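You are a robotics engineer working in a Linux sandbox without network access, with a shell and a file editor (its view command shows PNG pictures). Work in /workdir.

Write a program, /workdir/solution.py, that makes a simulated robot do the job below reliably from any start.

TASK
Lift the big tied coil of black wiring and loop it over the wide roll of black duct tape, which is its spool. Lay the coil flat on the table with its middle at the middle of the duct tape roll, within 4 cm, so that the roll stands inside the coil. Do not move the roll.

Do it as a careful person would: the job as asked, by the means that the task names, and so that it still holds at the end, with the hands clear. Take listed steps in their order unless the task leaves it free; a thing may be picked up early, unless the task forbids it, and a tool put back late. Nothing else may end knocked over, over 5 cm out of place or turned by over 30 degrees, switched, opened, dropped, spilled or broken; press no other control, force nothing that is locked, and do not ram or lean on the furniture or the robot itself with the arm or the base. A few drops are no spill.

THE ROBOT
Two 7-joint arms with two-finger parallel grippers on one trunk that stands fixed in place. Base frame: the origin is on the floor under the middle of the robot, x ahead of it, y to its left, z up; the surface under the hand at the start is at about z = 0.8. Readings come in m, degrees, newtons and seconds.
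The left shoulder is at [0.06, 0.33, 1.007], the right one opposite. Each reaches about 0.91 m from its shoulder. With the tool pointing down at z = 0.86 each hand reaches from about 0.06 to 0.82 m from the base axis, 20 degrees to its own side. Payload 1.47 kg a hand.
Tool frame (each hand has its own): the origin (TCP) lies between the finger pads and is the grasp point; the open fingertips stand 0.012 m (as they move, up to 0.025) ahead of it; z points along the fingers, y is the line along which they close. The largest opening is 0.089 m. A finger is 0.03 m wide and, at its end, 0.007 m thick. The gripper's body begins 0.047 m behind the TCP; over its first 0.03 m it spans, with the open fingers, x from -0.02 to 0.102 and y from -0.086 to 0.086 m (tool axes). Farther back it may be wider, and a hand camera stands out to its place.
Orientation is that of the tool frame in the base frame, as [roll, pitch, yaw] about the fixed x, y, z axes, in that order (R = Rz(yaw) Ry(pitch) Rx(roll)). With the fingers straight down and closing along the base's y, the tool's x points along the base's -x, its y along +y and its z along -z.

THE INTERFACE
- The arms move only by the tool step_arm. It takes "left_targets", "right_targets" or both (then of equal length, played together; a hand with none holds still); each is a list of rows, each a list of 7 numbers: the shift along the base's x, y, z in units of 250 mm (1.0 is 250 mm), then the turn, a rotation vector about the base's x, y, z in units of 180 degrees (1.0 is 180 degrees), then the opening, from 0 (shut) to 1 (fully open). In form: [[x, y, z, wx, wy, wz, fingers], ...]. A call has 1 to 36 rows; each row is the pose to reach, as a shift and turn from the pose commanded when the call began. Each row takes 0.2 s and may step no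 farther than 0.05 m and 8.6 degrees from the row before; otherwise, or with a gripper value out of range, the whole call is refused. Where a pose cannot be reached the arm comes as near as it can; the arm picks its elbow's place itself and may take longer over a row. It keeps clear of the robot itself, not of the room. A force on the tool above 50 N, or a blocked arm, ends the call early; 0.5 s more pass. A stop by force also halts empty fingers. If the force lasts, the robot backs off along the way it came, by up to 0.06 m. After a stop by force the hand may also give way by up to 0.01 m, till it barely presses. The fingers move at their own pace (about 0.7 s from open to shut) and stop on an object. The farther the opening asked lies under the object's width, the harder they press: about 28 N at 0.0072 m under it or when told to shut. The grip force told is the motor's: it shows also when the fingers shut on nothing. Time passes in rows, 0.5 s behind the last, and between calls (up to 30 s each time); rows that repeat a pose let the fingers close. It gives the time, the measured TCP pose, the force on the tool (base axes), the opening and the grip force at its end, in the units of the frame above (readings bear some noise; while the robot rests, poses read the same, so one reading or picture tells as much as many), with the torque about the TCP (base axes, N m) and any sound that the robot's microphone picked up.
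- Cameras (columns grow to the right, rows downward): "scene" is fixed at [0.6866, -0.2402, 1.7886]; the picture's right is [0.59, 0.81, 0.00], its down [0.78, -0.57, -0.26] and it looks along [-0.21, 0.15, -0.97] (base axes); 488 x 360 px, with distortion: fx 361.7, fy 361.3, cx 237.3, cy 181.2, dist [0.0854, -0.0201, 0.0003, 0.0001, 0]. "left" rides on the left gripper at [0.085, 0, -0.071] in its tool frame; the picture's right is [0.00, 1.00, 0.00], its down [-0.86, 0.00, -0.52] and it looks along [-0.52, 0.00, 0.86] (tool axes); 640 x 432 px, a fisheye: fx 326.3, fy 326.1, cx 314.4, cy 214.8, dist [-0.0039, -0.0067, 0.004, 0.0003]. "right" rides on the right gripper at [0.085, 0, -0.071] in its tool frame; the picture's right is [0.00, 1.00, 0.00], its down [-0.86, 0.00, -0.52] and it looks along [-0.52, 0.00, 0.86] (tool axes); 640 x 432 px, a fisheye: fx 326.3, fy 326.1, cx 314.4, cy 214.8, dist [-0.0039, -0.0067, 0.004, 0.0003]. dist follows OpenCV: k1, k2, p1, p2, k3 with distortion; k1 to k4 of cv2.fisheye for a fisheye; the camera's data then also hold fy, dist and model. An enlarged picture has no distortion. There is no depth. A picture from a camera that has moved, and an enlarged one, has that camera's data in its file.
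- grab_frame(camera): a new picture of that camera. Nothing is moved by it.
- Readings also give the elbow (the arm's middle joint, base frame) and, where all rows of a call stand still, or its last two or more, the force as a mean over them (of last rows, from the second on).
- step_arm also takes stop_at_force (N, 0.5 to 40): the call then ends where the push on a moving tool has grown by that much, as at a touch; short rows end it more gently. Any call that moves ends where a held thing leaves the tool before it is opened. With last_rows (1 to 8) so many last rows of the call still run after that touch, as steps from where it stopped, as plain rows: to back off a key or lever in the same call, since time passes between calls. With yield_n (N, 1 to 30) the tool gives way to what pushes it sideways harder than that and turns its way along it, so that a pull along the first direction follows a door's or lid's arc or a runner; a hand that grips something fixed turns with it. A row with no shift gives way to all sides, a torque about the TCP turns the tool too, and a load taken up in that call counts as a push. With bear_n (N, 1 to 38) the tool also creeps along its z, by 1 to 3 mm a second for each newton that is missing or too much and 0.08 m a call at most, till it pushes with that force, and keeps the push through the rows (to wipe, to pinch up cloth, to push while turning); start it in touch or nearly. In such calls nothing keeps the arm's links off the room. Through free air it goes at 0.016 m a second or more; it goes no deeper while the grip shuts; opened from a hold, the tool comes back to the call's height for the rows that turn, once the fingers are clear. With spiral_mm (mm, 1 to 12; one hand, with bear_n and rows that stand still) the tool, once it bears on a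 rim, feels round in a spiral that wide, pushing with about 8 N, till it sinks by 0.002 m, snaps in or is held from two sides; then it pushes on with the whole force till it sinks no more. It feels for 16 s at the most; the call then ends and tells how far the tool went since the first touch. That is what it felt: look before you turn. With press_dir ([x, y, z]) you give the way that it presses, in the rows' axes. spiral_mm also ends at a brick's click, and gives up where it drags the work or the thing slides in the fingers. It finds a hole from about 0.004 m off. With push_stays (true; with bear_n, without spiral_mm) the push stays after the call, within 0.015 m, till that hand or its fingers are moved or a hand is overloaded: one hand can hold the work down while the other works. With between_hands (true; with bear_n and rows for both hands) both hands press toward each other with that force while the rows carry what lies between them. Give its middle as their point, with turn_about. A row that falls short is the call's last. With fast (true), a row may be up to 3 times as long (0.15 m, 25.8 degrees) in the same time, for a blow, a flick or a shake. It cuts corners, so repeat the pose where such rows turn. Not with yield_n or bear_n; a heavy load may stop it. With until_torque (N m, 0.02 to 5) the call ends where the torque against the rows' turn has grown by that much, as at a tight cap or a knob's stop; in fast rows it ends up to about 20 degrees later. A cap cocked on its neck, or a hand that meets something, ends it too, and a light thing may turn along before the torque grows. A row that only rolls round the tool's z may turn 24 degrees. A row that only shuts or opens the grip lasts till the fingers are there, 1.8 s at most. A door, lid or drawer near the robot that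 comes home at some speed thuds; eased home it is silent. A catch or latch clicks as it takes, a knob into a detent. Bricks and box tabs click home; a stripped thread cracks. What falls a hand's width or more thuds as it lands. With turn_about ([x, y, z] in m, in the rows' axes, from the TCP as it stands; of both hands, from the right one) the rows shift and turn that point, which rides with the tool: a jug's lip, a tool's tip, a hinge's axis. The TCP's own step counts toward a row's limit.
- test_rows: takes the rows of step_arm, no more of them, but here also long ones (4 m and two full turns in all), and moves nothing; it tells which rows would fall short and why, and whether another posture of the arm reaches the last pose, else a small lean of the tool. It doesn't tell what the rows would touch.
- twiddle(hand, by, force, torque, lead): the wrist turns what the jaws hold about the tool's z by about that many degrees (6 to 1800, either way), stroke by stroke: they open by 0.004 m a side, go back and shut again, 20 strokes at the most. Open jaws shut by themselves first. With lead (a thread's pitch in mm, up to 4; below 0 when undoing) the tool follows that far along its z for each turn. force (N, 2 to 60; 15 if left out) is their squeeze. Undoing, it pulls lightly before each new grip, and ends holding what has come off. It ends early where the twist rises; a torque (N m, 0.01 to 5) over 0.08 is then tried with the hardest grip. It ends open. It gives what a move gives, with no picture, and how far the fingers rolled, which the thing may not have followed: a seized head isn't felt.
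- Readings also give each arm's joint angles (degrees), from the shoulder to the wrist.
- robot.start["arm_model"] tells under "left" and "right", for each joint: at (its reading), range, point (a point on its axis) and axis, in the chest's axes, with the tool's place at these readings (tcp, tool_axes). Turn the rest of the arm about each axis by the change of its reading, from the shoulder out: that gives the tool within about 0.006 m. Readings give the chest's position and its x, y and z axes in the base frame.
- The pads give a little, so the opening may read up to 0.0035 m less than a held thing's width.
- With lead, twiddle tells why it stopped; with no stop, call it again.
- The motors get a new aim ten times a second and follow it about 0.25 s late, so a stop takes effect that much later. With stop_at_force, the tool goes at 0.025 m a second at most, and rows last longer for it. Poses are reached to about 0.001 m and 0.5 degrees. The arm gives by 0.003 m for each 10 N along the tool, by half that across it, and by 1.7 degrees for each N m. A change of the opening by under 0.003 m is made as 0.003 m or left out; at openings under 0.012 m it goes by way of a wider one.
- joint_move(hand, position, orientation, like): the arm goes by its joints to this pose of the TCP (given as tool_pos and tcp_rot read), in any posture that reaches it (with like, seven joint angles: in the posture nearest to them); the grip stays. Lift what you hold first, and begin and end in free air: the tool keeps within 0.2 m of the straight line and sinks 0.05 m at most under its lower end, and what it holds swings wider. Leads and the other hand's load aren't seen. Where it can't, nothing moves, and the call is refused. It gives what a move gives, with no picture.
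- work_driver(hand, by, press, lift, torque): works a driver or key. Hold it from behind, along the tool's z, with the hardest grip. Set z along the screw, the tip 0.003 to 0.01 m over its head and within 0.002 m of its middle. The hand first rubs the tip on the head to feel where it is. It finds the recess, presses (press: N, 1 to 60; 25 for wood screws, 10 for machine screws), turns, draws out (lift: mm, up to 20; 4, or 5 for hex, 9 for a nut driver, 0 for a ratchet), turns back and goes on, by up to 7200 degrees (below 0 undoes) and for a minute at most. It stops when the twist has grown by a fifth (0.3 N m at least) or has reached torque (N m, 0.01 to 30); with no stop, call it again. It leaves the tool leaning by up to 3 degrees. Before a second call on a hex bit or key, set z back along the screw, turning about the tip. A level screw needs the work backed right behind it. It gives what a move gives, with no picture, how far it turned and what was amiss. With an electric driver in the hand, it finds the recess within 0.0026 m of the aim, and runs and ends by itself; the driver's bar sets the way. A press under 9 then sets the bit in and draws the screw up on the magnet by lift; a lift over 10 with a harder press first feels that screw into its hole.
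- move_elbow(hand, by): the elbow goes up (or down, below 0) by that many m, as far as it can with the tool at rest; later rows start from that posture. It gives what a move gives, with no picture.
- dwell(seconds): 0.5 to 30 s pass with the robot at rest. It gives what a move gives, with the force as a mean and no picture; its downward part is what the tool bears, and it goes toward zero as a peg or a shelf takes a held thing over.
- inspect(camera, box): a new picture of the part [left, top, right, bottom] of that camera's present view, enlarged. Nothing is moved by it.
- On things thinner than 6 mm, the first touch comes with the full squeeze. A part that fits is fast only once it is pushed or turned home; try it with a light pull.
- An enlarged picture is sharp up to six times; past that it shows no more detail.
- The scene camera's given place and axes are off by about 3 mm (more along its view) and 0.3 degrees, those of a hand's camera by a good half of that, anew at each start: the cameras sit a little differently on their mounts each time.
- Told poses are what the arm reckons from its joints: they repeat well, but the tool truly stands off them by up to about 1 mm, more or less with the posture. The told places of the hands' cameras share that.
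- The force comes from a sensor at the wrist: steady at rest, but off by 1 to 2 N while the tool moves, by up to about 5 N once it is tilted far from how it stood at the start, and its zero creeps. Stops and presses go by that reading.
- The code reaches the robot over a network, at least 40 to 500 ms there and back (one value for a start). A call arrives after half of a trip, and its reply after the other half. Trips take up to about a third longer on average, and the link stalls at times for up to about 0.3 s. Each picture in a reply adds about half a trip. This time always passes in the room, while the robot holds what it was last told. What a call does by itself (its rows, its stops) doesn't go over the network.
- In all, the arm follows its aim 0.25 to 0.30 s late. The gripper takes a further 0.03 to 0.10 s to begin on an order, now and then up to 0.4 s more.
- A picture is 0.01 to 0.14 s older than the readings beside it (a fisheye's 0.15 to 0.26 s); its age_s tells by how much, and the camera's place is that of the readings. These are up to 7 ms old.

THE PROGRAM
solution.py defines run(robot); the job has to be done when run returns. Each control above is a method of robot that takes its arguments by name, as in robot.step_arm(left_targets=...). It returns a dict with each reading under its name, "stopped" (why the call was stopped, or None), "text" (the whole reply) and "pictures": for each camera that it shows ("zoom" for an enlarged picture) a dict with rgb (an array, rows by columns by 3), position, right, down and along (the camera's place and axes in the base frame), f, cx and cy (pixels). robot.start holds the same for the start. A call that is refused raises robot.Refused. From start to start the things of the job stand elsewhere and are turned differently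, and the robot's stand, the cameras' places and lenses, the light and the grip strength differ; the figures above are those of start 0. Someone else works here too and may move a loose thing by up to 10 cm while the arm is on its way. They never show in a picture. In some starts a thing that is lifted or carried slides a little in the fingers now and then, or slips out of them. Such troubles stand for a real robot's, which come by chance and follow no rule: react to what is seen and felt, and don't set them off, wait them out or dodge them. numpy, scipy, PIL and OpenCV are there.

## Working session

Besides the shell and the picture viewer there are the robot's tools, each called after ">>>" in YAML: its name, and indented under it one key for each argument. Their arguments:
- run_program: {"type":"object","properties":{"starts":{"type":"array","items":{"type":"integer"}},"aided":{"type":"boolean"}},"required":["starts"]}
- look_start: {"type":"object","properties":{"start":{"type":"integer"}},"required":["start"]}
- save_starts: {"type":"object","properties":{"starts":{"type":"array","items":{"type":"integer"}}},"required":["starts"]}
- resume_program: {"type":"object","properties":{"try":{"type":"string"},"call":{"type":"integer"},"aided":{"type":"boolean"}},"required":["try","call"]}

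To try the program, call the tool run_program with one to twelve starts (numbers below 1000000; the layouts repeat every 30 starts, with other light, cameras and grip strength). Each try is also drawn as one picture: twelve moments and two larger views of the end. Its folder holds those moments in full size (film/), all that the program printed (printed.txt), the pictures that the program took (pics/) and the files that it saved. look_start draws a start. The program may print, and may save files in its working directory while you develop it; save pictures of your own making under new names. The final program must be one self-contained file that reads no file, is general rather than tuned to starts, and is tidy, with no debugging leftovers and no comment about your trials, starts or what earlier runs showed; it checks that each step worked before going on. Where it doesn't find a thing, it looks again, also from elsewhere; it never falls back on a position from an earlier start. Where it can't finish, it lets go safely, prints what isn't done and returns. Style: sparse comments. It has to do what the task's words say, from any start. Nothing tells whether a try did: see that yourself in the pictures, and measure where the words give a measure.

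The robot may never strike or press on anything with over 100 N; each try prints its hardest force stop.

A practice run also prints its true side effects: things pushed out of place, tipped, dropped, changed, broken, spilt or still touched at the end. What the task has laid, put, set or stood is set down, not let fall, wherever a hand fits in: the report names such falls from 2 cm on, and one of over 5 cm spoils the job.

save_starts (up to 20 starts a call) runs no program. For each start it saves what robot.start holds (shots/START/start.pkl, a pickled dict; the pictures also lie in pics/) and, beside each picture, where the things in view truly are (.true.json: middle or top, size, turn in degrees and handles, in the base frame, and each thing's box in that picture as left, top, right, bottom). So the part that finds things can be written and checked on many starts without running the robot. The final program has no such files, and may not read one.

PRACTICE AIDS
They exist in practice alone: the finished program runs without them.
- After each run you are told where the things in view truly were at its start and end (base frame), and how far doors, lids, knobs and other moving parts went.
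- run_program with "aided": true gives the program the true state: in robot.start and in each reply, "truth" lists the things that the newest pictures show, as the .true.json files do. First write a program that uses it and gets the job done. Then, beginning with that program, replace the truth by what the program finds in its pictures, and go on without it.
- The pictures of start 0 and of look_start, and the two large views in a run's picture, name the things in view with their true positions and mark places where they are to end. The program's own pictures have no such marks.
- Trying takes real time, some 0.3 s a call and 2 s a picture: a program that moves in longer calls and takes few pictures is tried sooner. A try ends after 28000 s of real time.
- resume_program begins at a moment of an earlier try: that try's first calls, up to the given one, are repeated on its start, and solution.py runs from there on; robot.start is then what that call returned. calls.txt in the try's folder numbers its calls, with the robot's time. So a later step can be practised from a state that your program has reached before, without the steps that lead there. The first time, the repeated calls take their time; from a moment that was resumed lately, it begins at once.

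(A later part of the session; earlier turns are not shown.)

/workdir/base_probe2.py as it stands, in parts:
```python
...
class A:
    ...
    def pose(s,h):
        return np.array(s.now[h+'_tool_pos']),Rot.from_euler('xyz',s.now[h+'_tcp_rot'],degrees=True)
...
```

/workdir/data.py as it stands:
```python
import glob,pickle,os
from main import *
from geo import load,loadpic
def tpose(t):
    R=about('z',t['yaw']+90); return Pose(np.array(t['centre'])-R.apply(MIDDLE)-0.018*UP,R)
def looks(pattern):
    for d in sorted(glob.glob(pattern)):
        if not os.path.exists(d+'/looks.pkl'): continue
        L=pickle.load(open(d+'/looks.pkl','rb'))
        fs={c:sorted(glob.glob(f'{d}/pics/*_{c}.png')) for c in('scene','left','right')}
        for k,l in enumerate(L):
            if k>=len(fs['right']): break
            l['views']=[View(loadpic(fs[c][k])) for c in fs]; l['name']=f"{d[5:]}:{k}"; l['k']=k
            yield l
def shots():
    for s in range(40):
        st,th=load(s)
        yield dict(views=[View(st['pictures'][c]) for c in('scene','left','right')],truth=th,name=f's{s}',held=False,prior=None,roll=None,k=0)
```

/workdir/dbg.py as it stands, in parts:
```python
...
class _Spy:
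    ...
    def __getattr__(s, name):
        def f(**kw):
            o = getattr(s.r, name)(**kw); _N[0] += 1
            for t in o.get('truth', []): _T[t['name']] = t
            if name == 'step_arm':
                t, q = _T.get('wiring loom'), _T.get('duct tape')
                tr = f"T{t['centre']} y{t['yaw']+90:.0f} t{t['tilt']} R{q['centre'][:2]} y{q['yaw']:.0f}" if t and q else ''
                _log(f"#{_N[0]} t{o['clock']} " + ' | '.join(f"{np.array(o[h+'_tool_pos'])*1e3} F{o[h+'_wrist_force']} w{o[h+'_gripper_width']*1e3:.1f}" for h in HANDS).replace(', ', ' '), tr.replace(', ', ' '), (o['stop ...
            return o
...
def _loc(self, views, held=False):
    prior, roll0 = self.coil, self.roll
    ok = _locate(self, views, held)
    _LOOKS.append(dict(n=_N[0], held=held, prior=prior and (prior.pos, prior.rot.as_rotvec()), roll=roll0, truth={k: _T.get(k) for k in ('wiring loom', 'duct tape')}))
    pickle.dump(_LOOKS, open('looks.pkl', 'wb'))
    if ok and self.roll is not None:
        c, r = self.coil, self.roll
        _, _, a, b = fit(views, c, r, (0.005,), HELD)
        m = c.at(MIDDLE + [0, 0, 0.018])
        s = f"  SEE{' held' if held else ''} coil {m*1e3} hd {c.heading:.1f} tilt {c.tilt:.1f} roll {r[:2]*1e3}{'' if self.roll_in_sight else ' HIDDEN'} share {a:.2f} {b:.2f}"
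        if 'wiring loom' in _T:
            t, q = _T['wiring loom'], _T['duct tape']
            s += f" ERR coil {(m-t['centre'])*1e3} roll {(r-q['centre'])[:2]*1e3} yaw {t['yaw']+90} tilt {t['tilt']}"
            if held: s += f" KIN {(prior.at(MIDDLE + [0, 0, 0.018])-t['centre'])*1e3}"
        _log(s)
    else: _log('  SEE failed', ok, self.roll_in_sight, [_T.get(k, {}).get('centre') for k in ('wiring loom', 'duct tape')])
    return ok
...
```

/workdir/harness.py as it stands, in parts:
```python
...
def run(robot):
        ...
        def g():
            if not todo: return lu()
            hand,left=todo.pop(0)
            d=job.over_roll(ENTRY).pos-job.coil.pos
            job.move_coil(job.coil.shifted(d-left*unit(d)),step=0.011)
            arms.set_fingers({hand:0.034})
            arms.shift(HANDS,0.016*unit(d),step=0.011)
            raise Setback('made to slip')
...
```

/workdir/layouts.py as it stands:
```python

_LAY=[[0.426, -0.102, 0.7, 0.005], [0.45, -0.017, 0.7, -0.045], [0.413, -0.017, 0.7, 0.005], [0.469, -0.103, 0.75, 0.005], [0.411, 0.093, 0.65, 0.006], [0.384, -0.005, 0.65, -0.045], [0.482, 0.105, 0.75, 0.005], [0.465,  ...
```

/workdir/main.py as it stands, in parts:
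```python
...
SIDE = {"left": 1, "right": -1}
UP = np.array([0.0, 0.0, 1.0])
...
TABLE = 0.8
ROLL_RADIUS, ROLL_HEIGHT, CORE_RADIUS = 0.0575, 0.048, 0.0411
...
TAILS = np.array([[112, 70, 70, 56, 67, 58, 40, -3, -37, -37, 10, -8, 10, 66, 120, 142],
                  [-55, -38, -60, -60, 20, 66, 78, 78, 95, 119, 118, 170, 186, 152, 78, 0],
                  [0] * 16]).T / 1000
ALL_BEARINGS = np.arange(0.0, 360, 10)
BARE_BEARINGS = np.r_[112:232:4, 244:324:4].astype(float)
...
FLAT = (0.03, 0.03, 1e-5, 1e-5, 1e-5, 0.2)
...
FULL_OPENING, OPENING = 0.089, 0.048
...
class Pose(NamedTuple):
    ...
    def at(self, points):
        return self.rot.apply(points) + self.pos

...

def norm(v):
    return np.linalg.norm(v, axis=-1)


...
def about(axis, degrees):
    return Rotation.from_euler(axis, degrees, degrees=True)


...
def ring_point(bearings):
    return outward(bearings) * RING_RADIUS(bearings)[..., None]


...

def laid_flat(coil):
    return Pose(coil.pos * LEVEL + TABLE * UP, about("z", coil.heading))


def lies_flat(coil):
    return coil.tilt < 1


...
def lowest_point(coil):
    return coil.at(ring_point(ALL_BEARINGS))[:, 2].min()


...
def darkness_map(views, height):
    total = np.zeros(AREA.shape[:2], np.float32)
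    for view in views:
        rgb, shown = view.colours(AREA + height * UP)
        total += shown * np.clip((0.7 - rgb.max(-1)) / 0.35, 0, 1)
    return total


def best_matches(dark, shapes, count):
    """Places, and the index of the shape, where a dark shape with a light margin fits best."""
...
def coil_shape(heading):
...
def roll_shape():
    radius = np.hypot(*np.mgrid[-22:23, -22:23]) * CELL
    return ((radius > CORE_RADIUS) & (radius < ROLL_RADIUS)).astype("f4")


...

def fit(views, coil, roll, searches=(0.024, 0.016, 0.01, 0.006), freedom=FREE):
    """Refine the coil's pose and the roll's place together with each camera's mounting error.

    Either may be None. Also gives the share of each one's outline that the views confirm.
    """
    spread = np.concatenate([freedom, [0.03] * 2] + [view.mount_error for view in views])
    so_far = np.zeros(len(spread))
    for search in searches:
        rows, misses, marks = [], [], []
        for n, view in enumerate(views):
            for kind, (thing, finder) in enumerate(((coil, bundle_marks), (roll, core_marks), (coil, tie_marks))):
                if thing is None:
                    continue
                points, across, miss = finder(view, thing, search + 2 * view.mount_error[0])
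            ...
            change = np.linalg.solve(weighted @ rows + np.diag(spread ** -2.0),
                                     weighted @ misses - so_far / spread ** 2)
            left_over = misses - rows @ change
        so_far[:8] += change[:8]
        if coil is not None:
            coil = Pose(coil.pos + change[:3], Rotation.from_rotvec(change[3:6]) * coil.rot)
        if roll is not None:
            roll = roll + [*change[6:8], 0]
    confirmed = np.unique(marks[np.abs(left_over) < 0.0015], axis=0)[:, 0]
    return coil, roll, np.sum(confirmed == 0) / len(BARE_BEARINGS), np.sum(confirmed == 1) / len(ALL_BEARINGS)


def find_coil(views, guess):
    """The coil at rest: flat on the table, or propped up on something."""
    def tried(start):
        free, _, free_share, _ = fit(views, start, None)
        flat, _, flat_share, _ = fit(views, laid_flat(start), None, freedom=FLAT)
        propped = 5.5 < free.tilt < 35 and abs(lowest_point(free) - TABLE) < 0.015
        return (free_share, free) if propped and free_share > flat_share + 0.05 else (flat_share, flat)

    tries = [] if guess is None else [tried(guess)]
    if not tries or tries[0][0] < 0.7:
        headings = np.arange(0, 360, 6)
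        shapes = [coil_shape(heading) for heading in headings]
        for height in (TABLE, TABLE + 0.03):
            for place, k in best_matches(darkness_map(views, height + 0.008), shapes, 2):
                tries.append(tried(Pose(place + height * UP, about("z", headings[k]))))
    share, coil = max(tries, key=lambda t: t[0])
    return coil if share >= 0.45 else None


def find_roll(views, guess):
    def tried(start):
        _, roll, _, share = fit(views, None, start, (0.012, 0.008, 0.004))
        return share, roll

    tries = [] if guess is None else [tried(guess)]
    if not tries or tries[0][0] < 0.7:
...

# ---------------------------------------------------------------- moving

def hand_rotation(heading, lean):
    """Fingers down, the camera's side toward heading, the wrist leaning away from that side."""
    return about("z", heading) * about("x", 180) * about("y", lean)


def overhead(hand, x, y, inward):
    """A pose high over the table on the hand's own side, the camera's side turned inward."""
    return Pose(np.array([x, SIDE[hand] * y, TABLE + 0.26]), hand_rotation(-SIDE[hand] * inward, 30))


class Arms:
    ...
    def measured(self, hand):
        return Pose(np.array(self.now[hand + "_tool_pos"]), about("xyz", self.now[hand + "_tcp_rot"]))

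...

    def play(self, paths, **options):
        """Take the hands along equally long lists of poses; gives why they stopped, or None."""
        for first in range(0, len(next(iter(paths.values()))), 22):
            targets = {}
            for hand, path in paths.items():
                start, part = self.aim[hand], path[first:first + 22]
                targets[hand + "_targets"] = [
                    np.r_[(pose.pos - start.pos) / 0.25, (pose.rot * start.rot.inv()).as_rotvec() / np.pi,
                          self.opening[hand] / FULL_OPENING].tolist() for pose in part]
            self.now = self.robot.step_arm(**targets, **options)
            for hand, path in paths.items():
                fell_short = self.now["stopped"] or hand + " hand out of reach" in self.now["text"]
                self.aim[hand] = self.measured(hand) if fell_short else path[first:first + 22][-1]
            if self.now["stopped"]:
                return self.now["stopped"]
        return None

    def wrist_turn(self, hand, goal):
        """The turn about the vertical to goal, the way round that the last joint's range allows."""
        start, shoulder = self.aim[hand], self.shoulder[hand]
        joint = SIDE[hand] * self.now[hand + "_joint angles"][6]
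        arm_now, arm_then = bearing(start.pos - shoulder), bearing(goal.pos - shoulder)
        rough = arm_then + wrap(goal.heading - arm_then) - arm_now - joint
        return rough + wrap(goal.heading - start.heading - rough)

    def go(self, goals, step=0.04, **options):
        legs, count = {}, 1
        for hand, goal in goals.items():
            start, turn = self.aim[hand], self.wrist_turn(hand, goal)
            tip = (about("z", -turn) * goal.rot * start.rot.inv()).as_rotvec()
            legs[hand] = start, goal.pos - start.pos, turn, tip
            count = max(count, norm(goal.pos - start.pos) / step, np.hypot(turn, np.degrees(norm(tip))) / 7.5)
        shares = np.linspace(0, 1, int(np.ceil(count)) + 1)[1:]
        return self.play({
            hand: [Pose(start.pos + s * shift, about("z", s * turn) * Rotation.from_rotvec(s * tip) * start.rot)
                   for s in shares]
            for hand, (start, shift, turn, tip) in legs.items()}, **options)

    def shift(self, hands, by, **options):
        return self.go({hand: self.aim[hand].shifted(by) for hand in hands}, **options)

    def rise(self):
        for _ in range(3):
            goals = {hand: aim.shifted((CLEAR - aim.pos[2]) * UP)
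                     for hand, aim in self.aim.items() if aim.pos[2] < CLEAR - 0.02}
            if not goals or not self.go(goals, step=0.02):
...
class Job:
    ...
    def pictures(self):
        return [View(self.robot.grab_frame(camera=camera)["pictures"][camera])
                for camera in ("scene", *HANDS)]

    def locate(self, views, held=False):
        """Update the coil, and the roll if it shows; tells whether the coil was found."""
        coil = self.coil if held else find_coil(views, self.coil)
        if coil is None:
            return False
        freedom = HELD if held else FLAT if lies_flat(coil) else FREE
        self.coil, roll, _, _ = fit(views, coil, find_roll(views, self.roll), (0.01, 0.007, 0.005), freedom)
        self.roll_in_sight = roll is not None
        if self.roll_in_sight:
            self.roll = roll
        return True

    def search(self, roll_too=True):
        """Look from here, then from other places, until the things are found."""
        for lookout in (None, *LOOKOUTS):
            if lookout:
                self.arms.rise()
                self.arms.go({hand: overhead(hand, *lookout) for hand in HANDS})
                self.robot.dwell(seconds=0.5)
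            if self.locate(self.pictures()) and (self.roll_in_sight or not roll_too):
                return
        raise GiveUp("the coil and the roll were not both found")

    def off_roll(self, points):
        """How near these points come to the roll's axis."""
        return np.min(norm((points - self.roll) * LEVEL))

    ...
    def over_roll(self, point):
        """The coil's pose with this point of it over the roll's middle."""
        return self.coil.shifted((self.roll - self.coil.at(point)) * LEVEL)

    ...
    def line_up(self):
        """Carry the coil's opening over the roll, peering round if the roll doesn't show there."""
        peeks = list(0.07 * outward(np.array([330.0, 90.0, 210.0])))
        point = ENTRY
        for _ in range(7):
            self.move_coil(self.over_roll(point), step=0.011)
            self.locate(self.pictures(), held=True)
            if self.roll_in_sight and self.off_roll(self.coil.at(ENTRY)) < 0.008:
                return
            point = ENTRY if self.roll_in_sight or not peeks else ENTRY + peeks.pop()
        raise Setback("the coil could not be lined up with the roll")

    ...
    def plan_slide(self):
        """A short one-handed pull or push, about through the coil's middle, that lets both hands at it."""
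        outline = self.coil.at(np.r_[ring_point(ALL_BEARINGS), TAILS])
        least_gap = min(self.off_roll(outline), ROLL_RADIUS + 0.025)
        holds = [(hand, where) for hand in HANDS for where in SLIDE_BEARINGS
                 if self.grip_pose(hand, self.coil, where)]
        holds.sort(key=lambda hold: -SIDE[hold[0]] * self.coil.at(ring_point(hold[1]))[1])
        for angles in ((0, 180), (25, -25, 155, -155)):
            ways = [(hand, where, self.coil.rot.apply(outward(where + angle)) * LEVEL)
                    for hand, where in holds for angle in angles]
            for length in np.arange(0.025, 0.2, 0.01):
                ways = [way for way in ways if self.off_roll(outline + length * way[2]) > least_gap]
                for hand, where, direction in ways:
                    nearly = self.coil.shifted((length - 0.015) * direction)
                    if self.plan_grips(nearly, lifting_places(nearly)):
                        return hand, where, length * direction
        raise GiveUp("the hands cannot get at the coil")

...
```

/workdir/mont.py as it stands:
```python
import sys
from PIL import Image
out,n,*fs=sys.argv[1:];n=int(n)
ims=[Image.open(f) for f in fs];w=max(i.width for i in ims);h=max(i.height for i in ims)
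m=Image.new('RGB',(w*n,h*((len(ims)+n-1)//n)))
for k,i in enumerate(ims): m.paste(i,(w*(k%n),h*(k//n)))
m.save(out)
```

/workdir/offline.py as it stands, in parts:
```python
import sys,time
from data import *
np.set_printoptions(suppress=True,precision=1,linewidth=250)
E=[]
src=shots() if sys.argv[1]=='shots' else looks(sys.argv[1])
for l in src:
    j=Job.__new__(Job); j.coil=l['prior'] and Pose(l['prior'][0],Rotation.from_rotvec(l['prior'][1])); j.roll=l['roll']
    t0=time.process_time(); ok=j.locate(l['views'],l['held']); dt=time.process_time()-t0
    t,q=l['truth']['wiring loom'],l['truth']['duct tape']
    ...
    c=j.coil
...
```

>>> run_program:
  starts: [15,16,18,19,7,21]
  aided: true

```text
start 15: the program ran to its end; ended at 105 s after 66 calls; force stops 0; side effects: none; picture: runs/013_start15/film.png
truly, at the start (base frame, m): wiring loom middle [0.7, 0.005, 0.818], turned -90.0 degrees; table edge strip top [0.37, -0.35, 0.8], turned -90.0 degrees; duct tape middle [0.428, -0.104, 0.824], turned -90.0 degrees; clip jaw lever middle [0.635, -0.21, 0.804], turned to -0.0 degrees (shut 0.0, open 26.0); crocodile clip middle [0.635, -0.223, 0.804], turned -90.0 degrees; clip jaw lever middle [0.67, -0.204, 0.804], turned to -0.0 degrees (shut 0.0, open 26.0); crocodile clip middle [0.676, -0.213, 0.804], turned -90.0 degrees; two-clip lead middle [0.654, -0.323, 0.802]; two-clip lead middle [0.661, -0.325, 0.803]; A15 big round plug middle [0.694, -0.236, 0.809], turned 5.0 degrees; A15 unit injector lead middle [0.695, -0.329, 0.804]; A14 big round plug middle [0.72, -0.239, 0.809], turned -1.0 degrees; two-clip lead housing middle [0.651, -0.434, 0.808], turned -179.0 degrees; sensor lead housing middle [0.743, -0.254,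 0.807], turned -4.0 degrees; A14 unit pump lead middle [0.727, -0.328, 0.804]; A15 lead housing middle [0.687, -0.428, 0.808], turned -180.0 degrees
truly, at the end (base frame, m): wiring loom middle [0.458, -0.1, 0.818], turned -90.0 degrees; table edge strip top [0.37, -0.35, 0.8], turned -90.0 degrees; clip jaw lever middle [0.635, -0.21, 0.804], turned to -0.0 degrees (shut 0.0, open 26.0); crocodile clip middle [0.635, -0.223, 0.804], turned -90.0 degrees; duct tape middle [0.428, -0.104, 0.824], turned -90.0 degrees; clip jaw lever middle [0.67, -0.204, 0.804], turned to -0.0 degrees (shut 0.0, open 26.0); crocodile clip middle [0.676, -0.213, 0.804], turned -90.0 degrees; A15 big round plug middle [0.694, -0.236, 0.809], turned 5.0 degrees; two-clip lead middle [0.654, -0.323, 0.802]; two-clip lead middle [0.661, -0.325, 0.803]; A14 big round plug middle [0.72, -0.239, 0.809], turned -1.0 degrees; A15 unit injector lead middle [0.695, -0.329, 0.804]; sensor lead housing middle [0.743, -0.254, 0.807], turned -4.0 degrees; A14 unit pump lead middle [0.727, -0.328, 0.804]; A12 grey plug middle [0.768, -0.243, 0.807], turned 20.0 degrees; two-clip lead housing middle [0.651, -0.434, 0.808], turned -179.0 degrees
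truly, parts that move: clip jaw lever turns from 0 (shut) to 26 (open) degrees: -0 at the start, -0 to -0 on the way, -0 at the end; clip jaw lever turns from 0 (shut) to 26 (open) degrees: -0 at the start, -0 to -0 on the way, -0 at the end; clip jaw lever turns from 0 (shut) to 26 (open) degrees: -0 at the start, -0 to -0 on the way, -0 at the end; clip jaw lever turns from 0 (shut) to 26 (open) degrees: -0 at the start, -0 to -0 on the way, -0 at the end; clip jaw lever turns from 0 (shut) to 26 (open) degrees: -0 at the start, -0 to -0 on the way, -0 at the end
SCENARIO push ['left', 171, [0.1, -0.01, 0]]
done

start 16: the program ran to its end; ended at 38 s after 33 calls; force stops 0; side effects: none; picture: runs/013_start16/film.png
truly, at the start (base frame, m): wiring loom middle [0.65, 0.006, 0.818], turned -90.0 degrees; table edge strip top [0.32, -0.35, 0.8], turned -90.0 degrees; duct tape middle [0.378, 0.115, 0.824], turned -90.0 degrees; clip jaw lever middle [0.585, -0.21, 0.804], turned to -0.0 degrees (shut 0.0, open 26.0); crocodile clip middle [0.585, -0.223, 0.804], turned -90.0 degrees; clip jaw lever middle [0.62, -0.204, 0.804], turned to -0.0 degrees (shut 0.0, open 26.0); kit tray middle [0.64, 0.42, 0.817], turned -90.0 degrees; crocodile clip middle [0.626, -0.213, 0.804], turned -90.0 degrees; A15 big round plug middle [0.644, -0.236, 0.809], turned 5.0 degrees
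truly, at the end (base frame, m): wiring loom middle [0.408, 0.12, 0.818], turned -90.0 degrees; table edge strip top [0.32, -0.35, 0.8], turned -90.0 degrees; duct tape middle [0.378, 0.115, 0.824], turned -90.0 degrees; clip jaw lever middle [0.585, -0.21, 0.804], turned to -0.0 degrees (shut 0.0, open 26.0); clip jaw lever middle [0.62, -0.204, 0.804], turned to -0.0 degrees (shut 0.0, open 26.0); crocodile clip middle [0.585, -0.223, 0.804], turned -90.0 degrees; crocodile clip middle [0.626, -0.213, 0.804], turned -90.0 degrees; A15 big round plug middle [0.644, -0.236, 0.809], turned 5.0 degrees; A14 big round plug middle [0.67, -0.239, 0.809], turned -1.0 degrees; sensor lead housing middle [0.693, -0.254, 0.807], turned -4.0 degrees; A12 grey plug middle [0.718, -0.242, 0.807], turned 20.0 degrees; A11 pale grey plug middle [0.747, -0.229, 0.807], turned 29.0 degrees; two-clip lead middle [0.604, -0.323, 0.802]; two-clip lead middle [0.611, -0.325, 0.803]; A15 unit injector lead middle [0.645, -0.328, 0.804]; A10 orange-sealed plug middle [0.77, -0.235, 0.806], turned 21.0 degrees
truly, parts that move: clip jaw lever turns from 0 (shut) to 26 (open) degrees: -0 at the start, -0 to -0 on the way, -0 at the end; clip jaw lever turns from 0 (shut) to 26 (open) degrees: -0 at the start, -0 to -0 on the way, -0 at the end
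SCENARIO coil [0, [-0.06, 0.08, 0]]
done

start 18: the program ran to its end; ended at 62 s after 45 calls; force stops 0; side effects: none; picture: runs/013_start18/film.png
truly, at the start (base frame, m): wiring loom middle [0.7, 0.005, 0.818], turned -90.0 degrees; table edge strip top [0.37, -0.35, 0.8], turned -90.0 degrees; duct tape middle [0.417, -0.15, 0.824], turned -90.0 degrees; clip jaw lever middle [0.635, -0.21, 0.804], turned to -0.0 degrees (shut 0.0, open 26.0); crocodile clip middle [0.635, -0.223, 0.804], turned -90.0 degrees; clip jaw lever middle [0.67, -0.204, 0.804], turned to -0.0 degrees (shut 0.0, open 26.0)
truly, at the end (base frame, m): wiring loom middle [0.447, -0.145, 0.818], turned -90.0 degrees; table edge strip top [0.37, -0.35, 0.8], turned -90.0 degrees; duct tape middle [0.417, -0.15, 0.824], turned -90.0 degrees; crocodile clip middle [0.635, -0.223, 0.804], turned -90.0 degrees; clip jaw lever middle [0.635, -0.21, 0.804], turned to -0.0 degrees (shut 0.0, open 26.0); two-clip lead middle [0.654, -0.323, 0.802]; clip jaw lever middle [0.67, -0.204, 0.804], turned to -0.0 degrees (shut 0.0, open 26.0); two-clip lead middle [0.661, -0.325, 0.803]; crocodile clip middle [0.676, -0.213, 0.804], turned -90.0 degrees; A15 big round plug middle [0.694, -0.236, 0.809], turned 5.0 degrees; A15 unit injector lead middle [0.695, -0.329, 0.804]; A14 big round plug middle [0.72, -0.239, 0.809], turned -1.0 degrees; A14 unit pump lead middle [0.727, -0.328, 0.804]; two-clip lead housing middle [0.651, -0.434, 0.808], turned -179.0 degrees; sensor lead housing middle [0.743, -0.254, 0.807], turned -4.0 degrees; sensor lead middle [0.738, -0.349, 0.804]
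truly, parts that move: clip jaw lever turns from 0 (shut) to 26 (open) degrees: -0 at the start, -0 to -0 on the way, -0 at the end; clip jaw lever turns from 0 (shut) to 26 (open) degrees: -0 at the start, -0 to -0 on the way, -0 at the end
SCENARIO coil [1, [-0.03, 0.04, 0]]
Setting the coil down: a finger came down on something.
done

start 19: the program ran to its end; ended at 53 s after 37 calls; force stops 0; side effects: none; picture: runs/013_start19/film.png
truly, at the start (base frame, m): wiring loom middle [0.75, -0.045, 0.818], turned -90.0 degrees; table edge strip top [0.42, -0.4, 0.8], turned -90.0 degrees; duct tape middle [0.467, 0.013, 0.824], turned -90.0 degrees; clip jaw lever middle [0.685, -0.26, 0.804], turned to -0.0 degrees (shut 0.0, open 26.0); crocodile clip middle [0.685, -0.273, 0.804], turned -90.0 degrees; clip jaw lever middle [0.719, -0.254, 0.804], turned to -0.0 degrees (shut 0.0, open 26.0); crocodile clip middle [0.726, -0.263, 0.804], turned -90.0 degrees; two-clip lead middle [0.704, -0.373, 0.802]; A15 big round plug middle [0.744, -0.286, 0.809], turned 5.0 degrees; two-clip lead middle [0.711, -0.375, 0.803]; kit tray middle [0.74, 0.37, 0.817], turned -90.0 degrees; A14 big round plug middle [0.77, -0.289, 0.809], turned -1.0 degrees; A15 unit injector lead middle [0.745, -0.379, 0.804]
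truly, at the end (base frame, m): wiring loom middle [0.496, 0.019, 0.818], turned -89.0 degrees; table edge strip top [0.42, -0.4, 0.8], turned -90.0 degrees; duct tape middle [0.467, 0.013, 0.824], turned -90.0 degrees; clip jaw lever middle [0.685, -0.26, 0.804], turned to -0.0 degrees (shut 0.0, open 26.0); crocodile clip middle [0.685, -0.273, 0.804], turned -90.0 degrees; clip jaw lever middle [0.719, -0.254, 0.804], turned to -0.0 degrees (shut 0.0, open 26.0); crocodile clip middle [0.726, -0.263, 0.804], turned -90.0 degrees; A15 big round plug middle [0.744, -0.286, 0.809], turned 5.0 degrees; A14 big round plug middle [0.77, -0.289, 0.809], turned -1.0 degrees; sensor lead housing middle [0.793, -0.304, 0.807], turned -4.0 degrees; A12 grey plug middle [0.818, -0.293, 0.807], turned 20.0 degrees; two-clip lead middle [0.704, -0.373, 0.802]; two-clip lead middle [0.711, -0.375, 0.803]; A11 pale grey plug middle [0.847, -0.279, 0.807], turned 29.0 degrees; A15 unit injector lead middle [0.745, -0.379, 0.804]; A14 unit pump lead middle [0.777, -0.378, 0.804]
truly, parts that move: clip jaw lever turns from 0 (shut) to 26 (open) degrees: -0 at the start, -0 to -0 on the way, -0 at the end; clip jaw lever turns from 0 (shut) to 26 (open) degrees: -0 at the start, -0 to -0 on the way, -0 at the end
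SCENARIO roll [2, [-0.09, -0.04, 0]]
done

start 7: the program ran to its end; ended at 101 s after 86 calls; force stops 0; side effects: none; picture: runs/013_start7/film.png
truly, at the start (base frame, m): wiring loom middle [0.716, -0.043, 0.818], turned -1.0 degrees; table edge strip top [0.42, -0.4, 0.8], turned -90.0 degrees; duct tape middle [0.465, -0.003, 0.824], turned -90.0 degrees; clip jaw lever middle [0.685, -0.26, 0.804], turned to -0.0 degrees (shut 0.0, open 26.0); crocodile clip middle [0.685, -0.273, 0.804], turned -90.0 degrees; clip jaw lever middle [0.719, -0.254, 0.804], turned to -0.0 degrees (shut 0.0, open 26.0); crocodile clip middle [0.726, -0.263, 0.804], turned -90.0 degrees; two-clip lead middle [0.704, -0.373, 0.802]; A15 big round plug middle [0.744, -0.286, 0.809], turned 5.0 degrees; two-clip lead middle [0.711, -0.375, 0.803]; kit tray middle [0.74, 0.37, 0.817], turned -90.0 degrees
truly, at the end (base frame, m): wiring loom middle [0.555, 0.013, 0.851], turned -1.0 degrees; table edge strip top [0.42, -0.4, 0.8], turned -90.0 degrees; clip jaw lever middle [0.685, -0.26, 0.804], turned to -0.0 degrees (shut 0.0, open 26.0); crocodile clip middle [0.685, -0.273, 0.804], turned -90.0 degrees; clip jaw lever middle [0.719, -0.254, 0.804], turned to -0.0 degrees (shut 0.0, open 26.0); crocodile clip middle [0.726, -0.263, 0.804], turned -90.0 degrees; A15 big round plug middle [0.744, -0.286, 0.809], turned 5.0 degrees; A14 big round plug middle [0.77, -0.289, 0.809], turned -1.0 degrees; sensor lead housing middle [0.793, -0.304, 0.807], turned -4.0 degrees; two-clip lead middle [0.704, -0.373, 0.802]; two-clip lead middle [0.711, -0.375, 0.803]; kit tray middle [0.74, 0.37, 0.817], turned -90.0 degrees; A12 grey plug middle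 [0.818, -0.293, 0.807], turned 20.0 degrees; A15 unit injector lead middle [0.745, -0.379, 0.804]; A11 pale grey plug middle [0.847, -0.279, 0.807], turned 29.0 degrees; A14 unit pump lead middle [0.777, -0.378, 0.804]
truly, parts that move: clip jaw lever turns from 0 (shut) to 26 (open) degrees: -0 at the start, -0 to -0 on the way, -0 at the end; clip jaw lever turns from 0 (shut) to 26 (open) degrees: -0 at the start, -0 to -0 on the way, -0 at the end; clip jaw lever turns from 0 (shut) to 26 (open) degrees: -0 at the start, -0 to -0 on the way, -0 at the end
SCENARIO drop [('right', 0.2), ('left', 0.14), ('left', 0.06)]
Setting the coil down: the right hand has no hold on the coil.
Setting the coil down: made to slip.
Setting the coil down: made to slip.
GIVEUP the coil and the roll were not both found

start 21: the program ran to its end; ended at 136 s after 96 calls; force stops 0; side effects: none; picture: runs/013_start21/film.png
truly, at the start (base frame, m): wiring loom middle [0.7, -0.045, 0.818], turned -90.0 degrees; table edge strip top [0.37, -0.4, 0.8], turned -90.0 degrees; duct tape middle [0.415, -0.011, 0.824], turned -90.0 degrees; clip jaw lever middle [0.635, -0.26, 0.804], turned to -0.0 degrees (shut 0.0, open 26.0); crocodile clip middle [0.635, -0.273, 0.804], turned -90.0 degrees; clip jaw lever middle [0.669, -0.254, 0.804], turned to -0.0 degrees (shut 0.0, open 26.0); crocodile clip middle [0.676, -0.263, 0.804], turned -90.0 degrees; kit tray middle [0.69, 0.37, 0.817], turned -90.0 degrees; A15 big round plug middle [0.694, -0.286, 0.809], turned 5.0 degrees; two-clip lead middle [0.654, -0.373, 0.802]; two-clip lead middle [0.661, -0.375, 0.803]; A14 big round plug middle [0.72, -0.289, 0.809], turned -1.0 degrees; A15 unit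 injector lead middle [0.695, -0.379, 0.804]; sensor lead housing middle [0.743, -0.304, 0.807], turned -4.0 degrees
truly, at the end (base frame, m): wiring loom middle [0.447, -0.009, 0.818], turned -96.0 degrees; table edge strip top [0.37, -0.4, 0.8], turned -90.0 degrees; duct tape middle [0.415, -0.011, 0.824], turned -90.0 degrees; clip jaw lever middle [0.635, -0.26, 0.804], turned to -0.0 degrees (shut 0.0, open 26.0); crocodile clip middle [0.635, -0.273, 0.804], turned -90.0 degrees; clip jaw lever middle [0.669, -0.254, 0.804], turned to -0.0 degrees (shut 0.0, open 26.0); crocodile clip middle [0.676, -0.263, 0.804], turned -90.0 degrees; A15 big round plug middle [0.694, -0.286, 0.809], turned 5.0 degrees; A14 big round plug middle [0.72, -0.289, 0.809], turned -1.0 degrees; two-clip lead middle [0.654, -0.373, 0.802]; sensor lead housing middle [0.743, -0.304, 0.807], turned -4.0 degrees; two-clip lead middle [0.661, -0.375, 0.803]; A12 grey plug middle [0.768, -0.293, 0.807], turned 20.0 degrees; A15 unit injector lead middle [0.695, -0.379, 0.804]; A11 pale grey plug middle [0.797, -0.279, 0.807], turned 29.0 degrees; A14 unit pump lead middle [0.727, -0.378, 0.804]
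truly, parts that move: clip jaw lever turns from 0 (shut) to 26 (open) degrees: -0 at the start, -0 to -0 on the way, -0 at the end; clip jaw lever turns from 0 (shut) to 26 (open) degrees: -0 at the start, -0 to -0 on the way, -0 at the end
SCENARIO drop [('left', 0.19), ('right', 0.1), ('right', 0.055)]
Setting the coil down: made to slip.
Setting the coil down: made to slip.
Setting the coil down: made to slip.
done
```

```bash
cd /workdir && tail -n 17 runs/013_start7/log.txt | cut -c1-200; P=runs/013_start7/pics; python3 mont.py pics/a.png 3 $(ls $P/*.png | tail -n 15 | head -n 9); python3 -c "
from PIL import Image
i=Image.open('pics/a.png');i.resize((1500,1012)).save('pics/a.png')"
```

```text
#54 t72.5 [736.1  56.1 887.9] F[0.0 1.0 -5.0] w24.3 | [ 505.8 -110.6  884.9] F[-0.2 -1.9 -2.6] w26.0 T[0.623 -0.01 0.886] y88 t1 R[0.45 0.008] y-93   
  SEE held coil [622.6  -9.6 888.2] hd 87.4 tilt 0.5 roll [450.2   7.5] share 0.82 0.58 ERR coil [-0.4  0.4  2.2] roll [ 0.2 -0.5] yaw 88.0 tilt 1 KIN [-0.7  0.6  0. ]
#58 t74.9 [682.7  74.3 887.5] F[0.2 1.9 -4.8] w24.3 | [452.  -92.6 883.9] F[-0.1 -2.2 -3.6] w25.6 T[0.57 0.007 0.883] y88 t2 R[0.45 0.008] y-93   
#59 t75.9 [682.9  73.5 888.8] F[0.1 -0.9 0.2] w33.6 | [452.9 -91.2 885.3] F[1.5 1.3 -1.4] w24.3 T[0.568 0.009 0.852] y89 t13 R[0.449 0.008] y-92   
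#60 t76.9 [667.6  78.7 887.9] F[-0.6 -0.6 -0.2] w33.6 | [439.  -88.  885.7] F[3.4 -1.1 -1.1] w24.3 T[0.556 0.011 0.852] y88 t13 R[0.44 0.008] y-87   
#61 t78.6 [667.9  78.6 888.2] F[-0.3 -0.7 -0.1] w33.6 | [439.  -88.  875.5] F[0.1 0.3 0.0] w24.9 T[0.555 0.013 0.851] y89 t12 R[0.44 0.009] y-86 in row 6 (right hand): the force on the tool ch  
#62 t79.6 [668.   78.8 888.1] F[-0.2 -0.6 -0.1] w33.6 | [439.  -88.  875.6] F[0.0 0.0 0.0] w36.9 T[0.555 0.013 0.851] y89 t12 R[0.44 0.009] y-86   
#63 t81.2 [667.9  78.7 970.9] F[0.1 -0.7 -0.4] w33.6 | [438.9 -88.7 970.4] F[-0.1 0.1 -0.4] w36.9 T[0.555 0.013 0.851] y89 t12 R[0.44 0.009] y-86   
  SEE coil [551.1  15.6 818. ] hd 89.4 tilt 0.0 roll [450.2   7.5] HIDDEN share 0.90 0.19 ERR coil [ -3.9   2.6 -33. ] roll [10.2 -1.5] yaw 89.0 tilt 12
#67 t86.0 [ 550.5  239.2 1060.8] F[-0.3 -1.0 0.9] w33.6 | [ 550.1 -239.4 1059.9] F[-0.4 0.7 -0.3] w36.9 T[0.555 0.013 0.851] y89 t12 R[0.44 0.009] y-86   
  SEE coil [553.2  16.8 818. ] hd 87.5 tilt 0.0 roll [450.2   7.5] HIDDEN share 0.94 0.22 ERR coil [ -1.8   3.8 -33. ] roll [10.2 -1.5] yaw 89.0 tilt 12
#72 t90.0 [ 420.9  258.8 1061. ] F[-0.1 -1.4 0.4] w33.6 | [ 420.4 -260.5 1059.9] F[0.2 0.5 -0.3] w36.9 T[0.555 0.013 0.851] y89 t12 R[0.44 0.009] y-86   
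  SEE coil [567.6  22.1 818. ] hd 90.6 tilt 0.0 roll [450.2   7.5] HIDDEN share 0.88 0.36 ERR coil [ 12.6   9.1 -33. ] roll [10.2 -1.5] yaw 89.0 tilt 12
#77 t94.3 [ 380.8  458.9 1061.2] F[-0.4 -1.6 0.3] w33.6 | [ 380.4 -460.3 1060.3] F[0.0 0.5 -0.4] w36.9 T[0.555 0.013 0.851] y89 t12 R[0.44 0.009] y-86   
  SEE coil [557.3  12.7 848.2] hd 89.2 tilt 10.9 roll [450.2   7.5] HIDDEN share 1.00 0.11 ERR coil [ 2.3 -0.3 -2.8] roll [10.2 -1.5] yaw 89.0 tilt 12
#82 t99.2 [ 659.8  239.  1061.4] F[-0.2 -1.2 0.2] w33.6 | [ 660.8 -239.9 1060.2] F[0.3 0.3 -0.4] w36.9 T[0.555 0.013 0.851] y89 t12 R[0.44 0.009] y-86   
  SEE coil [550.2  13.5 818. ] hd 89.0 tilt 0.0 roll [450.2   7.5] HIDDEN share 1.00 0.25 ERR coil [ -4.8   0.5 -33. ] roll [10.2 -1.5] yaw 89.0 tilt 12
```

View /workdir/pics/a.png

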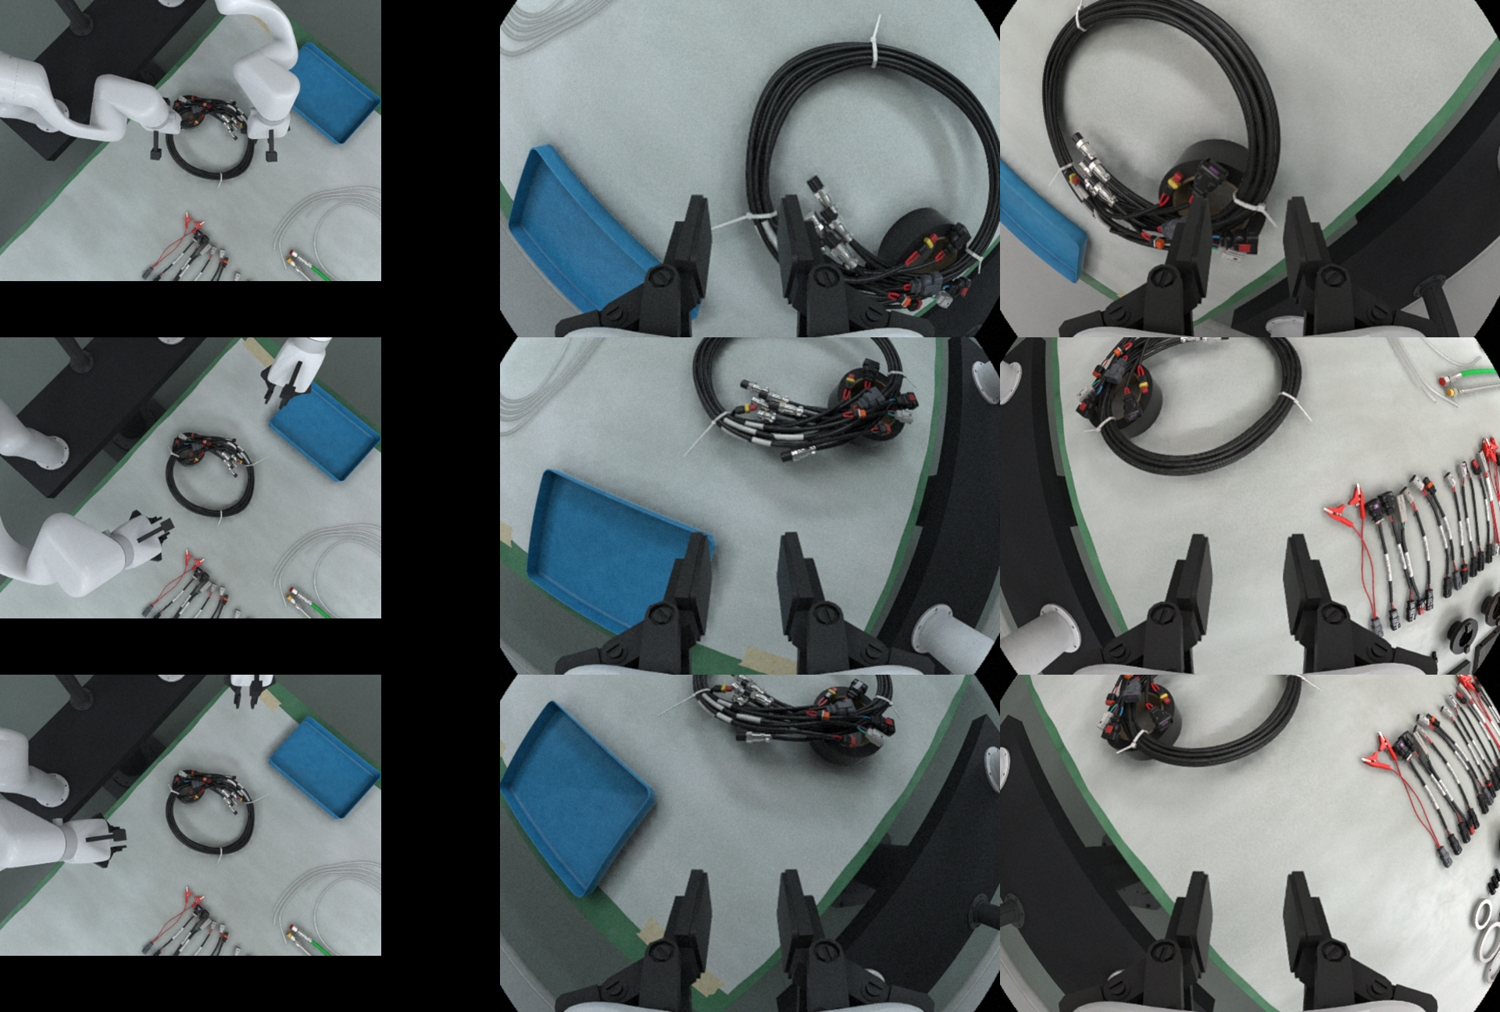

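```bash
cd /workdir && python3 - <<'EOF'
s=open('main.py').read()
s=s.replace('''def norm(v):''','''class Fit(NamedTuple):
    coil: Pose
    roll: np.ndarray
    coil_share: float  # of its outline that some view confirms
    roll_share: float
    support: int       # marks confirmed, over all views


def norm(v):''',1)
s=s.replace('''    """Refine the coil's pose and the roll's place together with each camera's mounting error.

    Either may be None. Also gives the share of each one's outline that the views confirm.
    """
''','''    """Refine the coil's pose and the roll's place (either may be None) with the cameras' errors."""
''')
s=s.replace('''    confirmed = np.unique(marks[np.abs(left_over) < 0.0015], axis=0)[:, 0]
    return coil, roll, np.sum(confirmed == 0) / len(BARE_BEARINGS), np.sum(confirmed == 1) / len(ALL_BEARINGS)
''','''    confirmed = marks[np.abs(left_over) < 0.0015]
    kinds = np.unique(confirmed, axis=0)[:, 0]
    return Fit(coil, roll, sum(kinds == 0) / len(BARE_BEARINGS), sum(kinds == 1) / len(ALL_BEARINGS),
               len(confirmed))
''')
s=s.replace('searches=(0.024, 0.016, 0.01, 0.006)','searches=(0.024, 0.024, 0.016, 0.01, 0.006)')
a=s.index('def find_coil'); b=s.index('# ---------------------------------------------------------------- moving')
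s=s[:a]+'''def find_coil(views, guess):
    """The coil at rest: flat on the table, or propped up on something."""
    headings = np.arange(0, 360, 6)
    shapes = [coil_shape(heading) for heading in headings]
    starts = [] if guess is None else [guess]
    for height in (TABLE, TABLE + 0.03):
        for place, k in best_matches(darkness_map(views, height + 0.008), shapes, 2):
            starts.append(Pose(place + height * UP, about("z", headings[k])))
    free = [fit(views, start, None) for start in starts]
    flat = [fit(views, laid_flat(start), None, freedom=FLAT) for start in starts]
    propped = [f for f in free if 5 < f.coil.tilt < 35 and abs(lowest_point(f.coil) - TABLE) < 0.015]
    best = max(flat + propped, key=lambda f: f.support * (1.1 if lies_flat(f.coil) else 1))
    return best.coil if best.coil_share >= 0.45 else None


def find_roll(views, guess):
    dark = darkness_map(views, TABLE + ROLL_HEIGHT)
    starts = [] if guess is None else [guess]
    starts += [place + TABLE * UP for place, _ in best_matches(dark, [roll_shape()], 12)]
    fits = [fit(views, None, start, (0.012, 0.008, 0.004)) for start in starts]
    best = max(fits, key=lambda f: f.support)
    return best.roll if best.roll_share >= 0.55 else None


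'''+s[b:]
s=s.replace('''        self.coil, roll, _, _ = fit(views, coil, find_roll(views, self.roll), (0.01, 0.007, 0.005), freedom)
        self.roll_in_sight = roll is not None
        if self.roll_in_sight:
            self.roll = roll
        return True
''','''        seen = fit(views, coil, find_roll(views, self.roll), (0.01, 0.007, 0.005), freedom)
        self.coil, self.roll_in_sight = seen.coil, seen.roll is not None
        if self.roll_in_sight:
            self.roll = seen.roll
        return True

    def roll_is_known(self):
        """It is in sight, or the coil lies propped up over the place where it was last seen."""
        return self.roll_in_sight or (self.roll is not None and not lies_flat(self.coil)
                                      and self.off_roll(self.coil.at(outline())) < ROLL_RADIUS)
''')
s=s.replace('if self.locate(self.pictures()) and (self.roll_in_sight or not roll_too):','if self.locate(self.pictures()) and (self.roll_is_known() or not roll_too):')
s=s.replace('''def laid_flat(''','''def outline():
    return np.r_[ring_point(ALL_BEARINGS), TAILS]


def laid_flat(''')
s=s.replace('''        outline = self.coil.at(np.r_[ring_point(ALL_BEARINGS), TAILS])
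        least_gap = min(self.off_roll(outline), ROLL_RADIUS + 0.025)''','''        points = self.coil.at(outline())
        least_gap = min(self.off_roll(points), ROLL_RADIUS + 0.025)''').replace('self.off_roll(outline + length','self.off_roll(points + length')
s=s.replace('hand_rotation(-SIDE[hand] * inward, 30)','hand_rotation(-SIDE[hand] * inward, 40)')
s=s.replace('self.over_roll(point), step=0.011','self.over_roll(point), step=0.008')
a=s.index('    def play('); b=s.index('    def wrist_turn(')
s=s[:a]+'''    def play(self, paths, **options):
        """Take the hands along equally long lists of poses; gives why they stopped, or None."""
        targets = {}
        for hand, path in paths.items():
            start = self.aim[hand]
            targets[hand + "_targets"] = [
                np.r_[(pose.pos - start.pos) / 0.25, (pose.rot * start.rot.inv()).as_rotvec() / np.pi,
                      self.opening[hand] / FULL_OPENING].tolist() for pose in path]
        self.now = self.robot.step_arm(**targets, **options)
        for hand, path in paths.items():
            fell_short = self.now["stopped"] or hand + " hand out of reach" in self.now["text"]
            self.aim[hand] = self.measured(hand) if fell_short else path[-1]
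        return self.now["stopped"]

'''+s[b:]
a=s.index('        shares = np.linspace'); b=s.index('    def shift(')
s=s[:a]+'''        shares = np.linspace(0, 1, int(np.ceil(count)) + 1)[1:]
        # A call's rows must stay within half a turn of where it begins.
        most_rows = 22 if any(abs(turn) > 150 for _, _, turn, _ in legs.values()) else 36
        for part in np.array_split(shares, int(np.ceil(len(shares) / most_rows))):
            stopped = self.play({hand: [part_way(*leg, share) for share in part]
                                 for hand, leg in legs.items()}, **options)
            if stopped:
                return stopped
        return None

'''+s[b:]
s=s.replace('''def overhead(''','''def part_way(start, shift, turn, tip, share):
    return Pose(start.pos + share * shift,
                about("z", share * turn) * Rotation.from_rotvec(share * tip) * start.rot)


def overhead(''')
open('main.py','w').write(s)
d=open('dbg.py').read()
d=d.replace('_, _, a, b = fit(','_, _, a, b, _ = fit(').replace("w{o[h+'_gripper_width']*1e3:.1f}","w{o[h+'_gripper_width']*1e3:.1f} g{o[h+'_grasp_force']:.0f}")
open('dbg.py','w').write(d)
EOF
(python3 offline.py shots > o1.txt &  python3 offline.py 'runs/012*' > o2.txt & python3 offline.py 'runs/013*' > o3.txt; wait); cat o1.txt o2.txt o3.txt
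```

```text
s14  [ 0.6 -5.4  0.  -0.8  0.   0.6 -2.9] tilt 0  1.2s
s15  [-0.9 -4.4  0.  -0.5  0.  -1.4 -2.7] tilt 0  1.2s
40 mean [-0.8 -1.3  0.  -0.2  0.  -1.1 -0.8] std [1.2 1.5 0.  0.2 0.  1.1 1.2] max [3.9 5.4 0.  0.8 0.  3.7 2.9]
012_start14:0  [ 0.6 -5.4  0.  -0.8  0.   0.6 -2.9] tilt 0  1.3s
012_start14:5  [-1.2  0.1  1.3 -1.6  0.3 -2.   1. ] tilt 11  1.4s
012_start14:6  [-1.6 -0.7  1.5 -1.6  0.1 -2.   1. ] tilt 11  1.4s
012_start14:7  [-1.7  0.2  1.2 -1.1  0.1 -0.9  1.2] tilt 11  1.4s
012_start14:8  [-1.5 -0.1  2.1 -1.  -0.4 -1.3  1.2] tilt 11  1.4s
012_start14:9  [-1.8  0.1  1.3 -1.   0.2 -1.8  0.7] tilt 11  1.3s
012_start14:10  [-1.8  0.   2.  -0.9 -0.4 -2.1  0.9] tilt 11  1.4s
46 mean [-1.  -0.5  0.2 -0.4 -0.  -0.8  0.2] std [1.1 1.3 0.5 0.5 0.1 1.2 1.2] max [3.2 5.4 2.1 1.6 0.4 3.2 2.9]
013_start15:0  [-0.9 -4.4  0.  -0.5  0.  -1.4 -2.7] tilt 0  1.2s
013_start19:3 held [  1.8   0.6   5.3  -0.5  -0.4 -88.5 -38.2] tilt 2 HIDDEN 0.2s
013_start21:6  [-2.1 -0.9  1.5 -0.9  0.2 -1.8  0.2] tilt 11  1.4s
013_start21:7  [-1.7 -1.2  2.5 -0.9 -0.1 -1.7 -0.1] tilt 11  1.2s
013_start21:9  [-2.6 -0.4  2.1 -0.9 -0.2 -1.4  0.2] tilt 11  1.3s
013_start21:10  [-2.3 -0.6  3.1 -0.9 -0.6 -1.4 -0.1] tilt 11  1.3s
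013_start7:5  [ 0.9  0.1 -0.1 -0.7 -0.3 -0.7 -0.3] tilt 10  1.4s
013_start7:6  [ 0.4  0.7 -1.  -0.9 -0.6 -0.5 -0.4] tilt 10  1.3s
013_start7:8  [ 0.7  0.4  0.4  0.2  0.3 10.2 -1.5] tilt 12 HIDDEN 1.3s
013_start7:9  [ 1.3 -0.1  2.6  0.3 -0.4 10.2 -1.5] tilt 12 HIDDEN 1.3s
013_start7:10  [ 1.6 -0.3  2.1  0.4 -1.  10.2 -1.5] tilt 12 HIDDEN 1.3s
013_start7:11  [ 2.3 -0.3 -2.8  0.2 -1.2 10.2 -1.5] tilt 12 HIDDEN 1.3s
013_start7:12  [ 1.1 -0.5  2.1  0.4 -0.5 10.2 -1.5] tilt 12 HIDDEN 1.3s
40 mean [-0.4 -0.5  0.3 -0.2 -0.1  0.9 -0.4] std [1.4 1.1 1.  0.4 0.3 3.7 1.1] max [ 3.1  4.4  3.1  0.9  1.2 10.2  2.7]
```

```bash
cd /workdir && python3 - <<'EOF'
s=open('main.py').read()
a=s.index('    def go(self'); b=s.index('    def shift(')
s=s[:a]+'''    def go(self, goals, step=0.04, **options):
        """Take the hands straight to their goals, in step; gives why they stopped, or None."""
        for _ in range(4):
            legs, count = {}, 1
            for hand, goal in goals.items():
                start, turn = self.aim[hand], self.wrist_turn(hand, goal)
                shift = goal.pos - start.pos
                tip = (about("z", -turn) * goal.rot * start.rot.inv()).as_rotvec()
                legs[hand] = start, shift, turn, tip
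                count = max(count, norm(shift) / step, np.hypot(turn, np.degrees(norm(tip))) / 7.5)
            shares = np.linspace(0, 1, int(np.ceil(count)) + 1)[1:]
            # A call's rows must stay within half a turn of where it begins.
            most_rows = 22 if any(abs(turn) > 150 for _, _, turn, _ in legs.values()) else 36
            stopped = self.play({hand: [part_way(*leg, share) for share in shares[:most_rows]]
                                 for hand, leg in legs.items()}, **options)
            if stopped or len(shares) <= most_rows:
                break
        return stopped

'''+s[b:]
open('main.py','w').write(s)
EOF
cat > scen.py <<'EOF'
SCEN={7:('drop',('left',0.07)), 20:('drop',('right',0.12),('left',0.0)), 23:('roll',2,[0.09,0.04,0]), 27:('push','left',171,[0.0,-0.0,0]),
 24:('roll',2,[0.0,0.1,0]), 17:('push','left',171,[-0.04,0.005,0])}
EOF
sed -i 's/0.016\*unit(d),step=0.011/0.016*unit(d),step=0.008/' harness.py; cat main.py dbg.py layouts.py harness.py scen.py > solution.py; cp main.py main_v3.py
```

```text
(no output)
```

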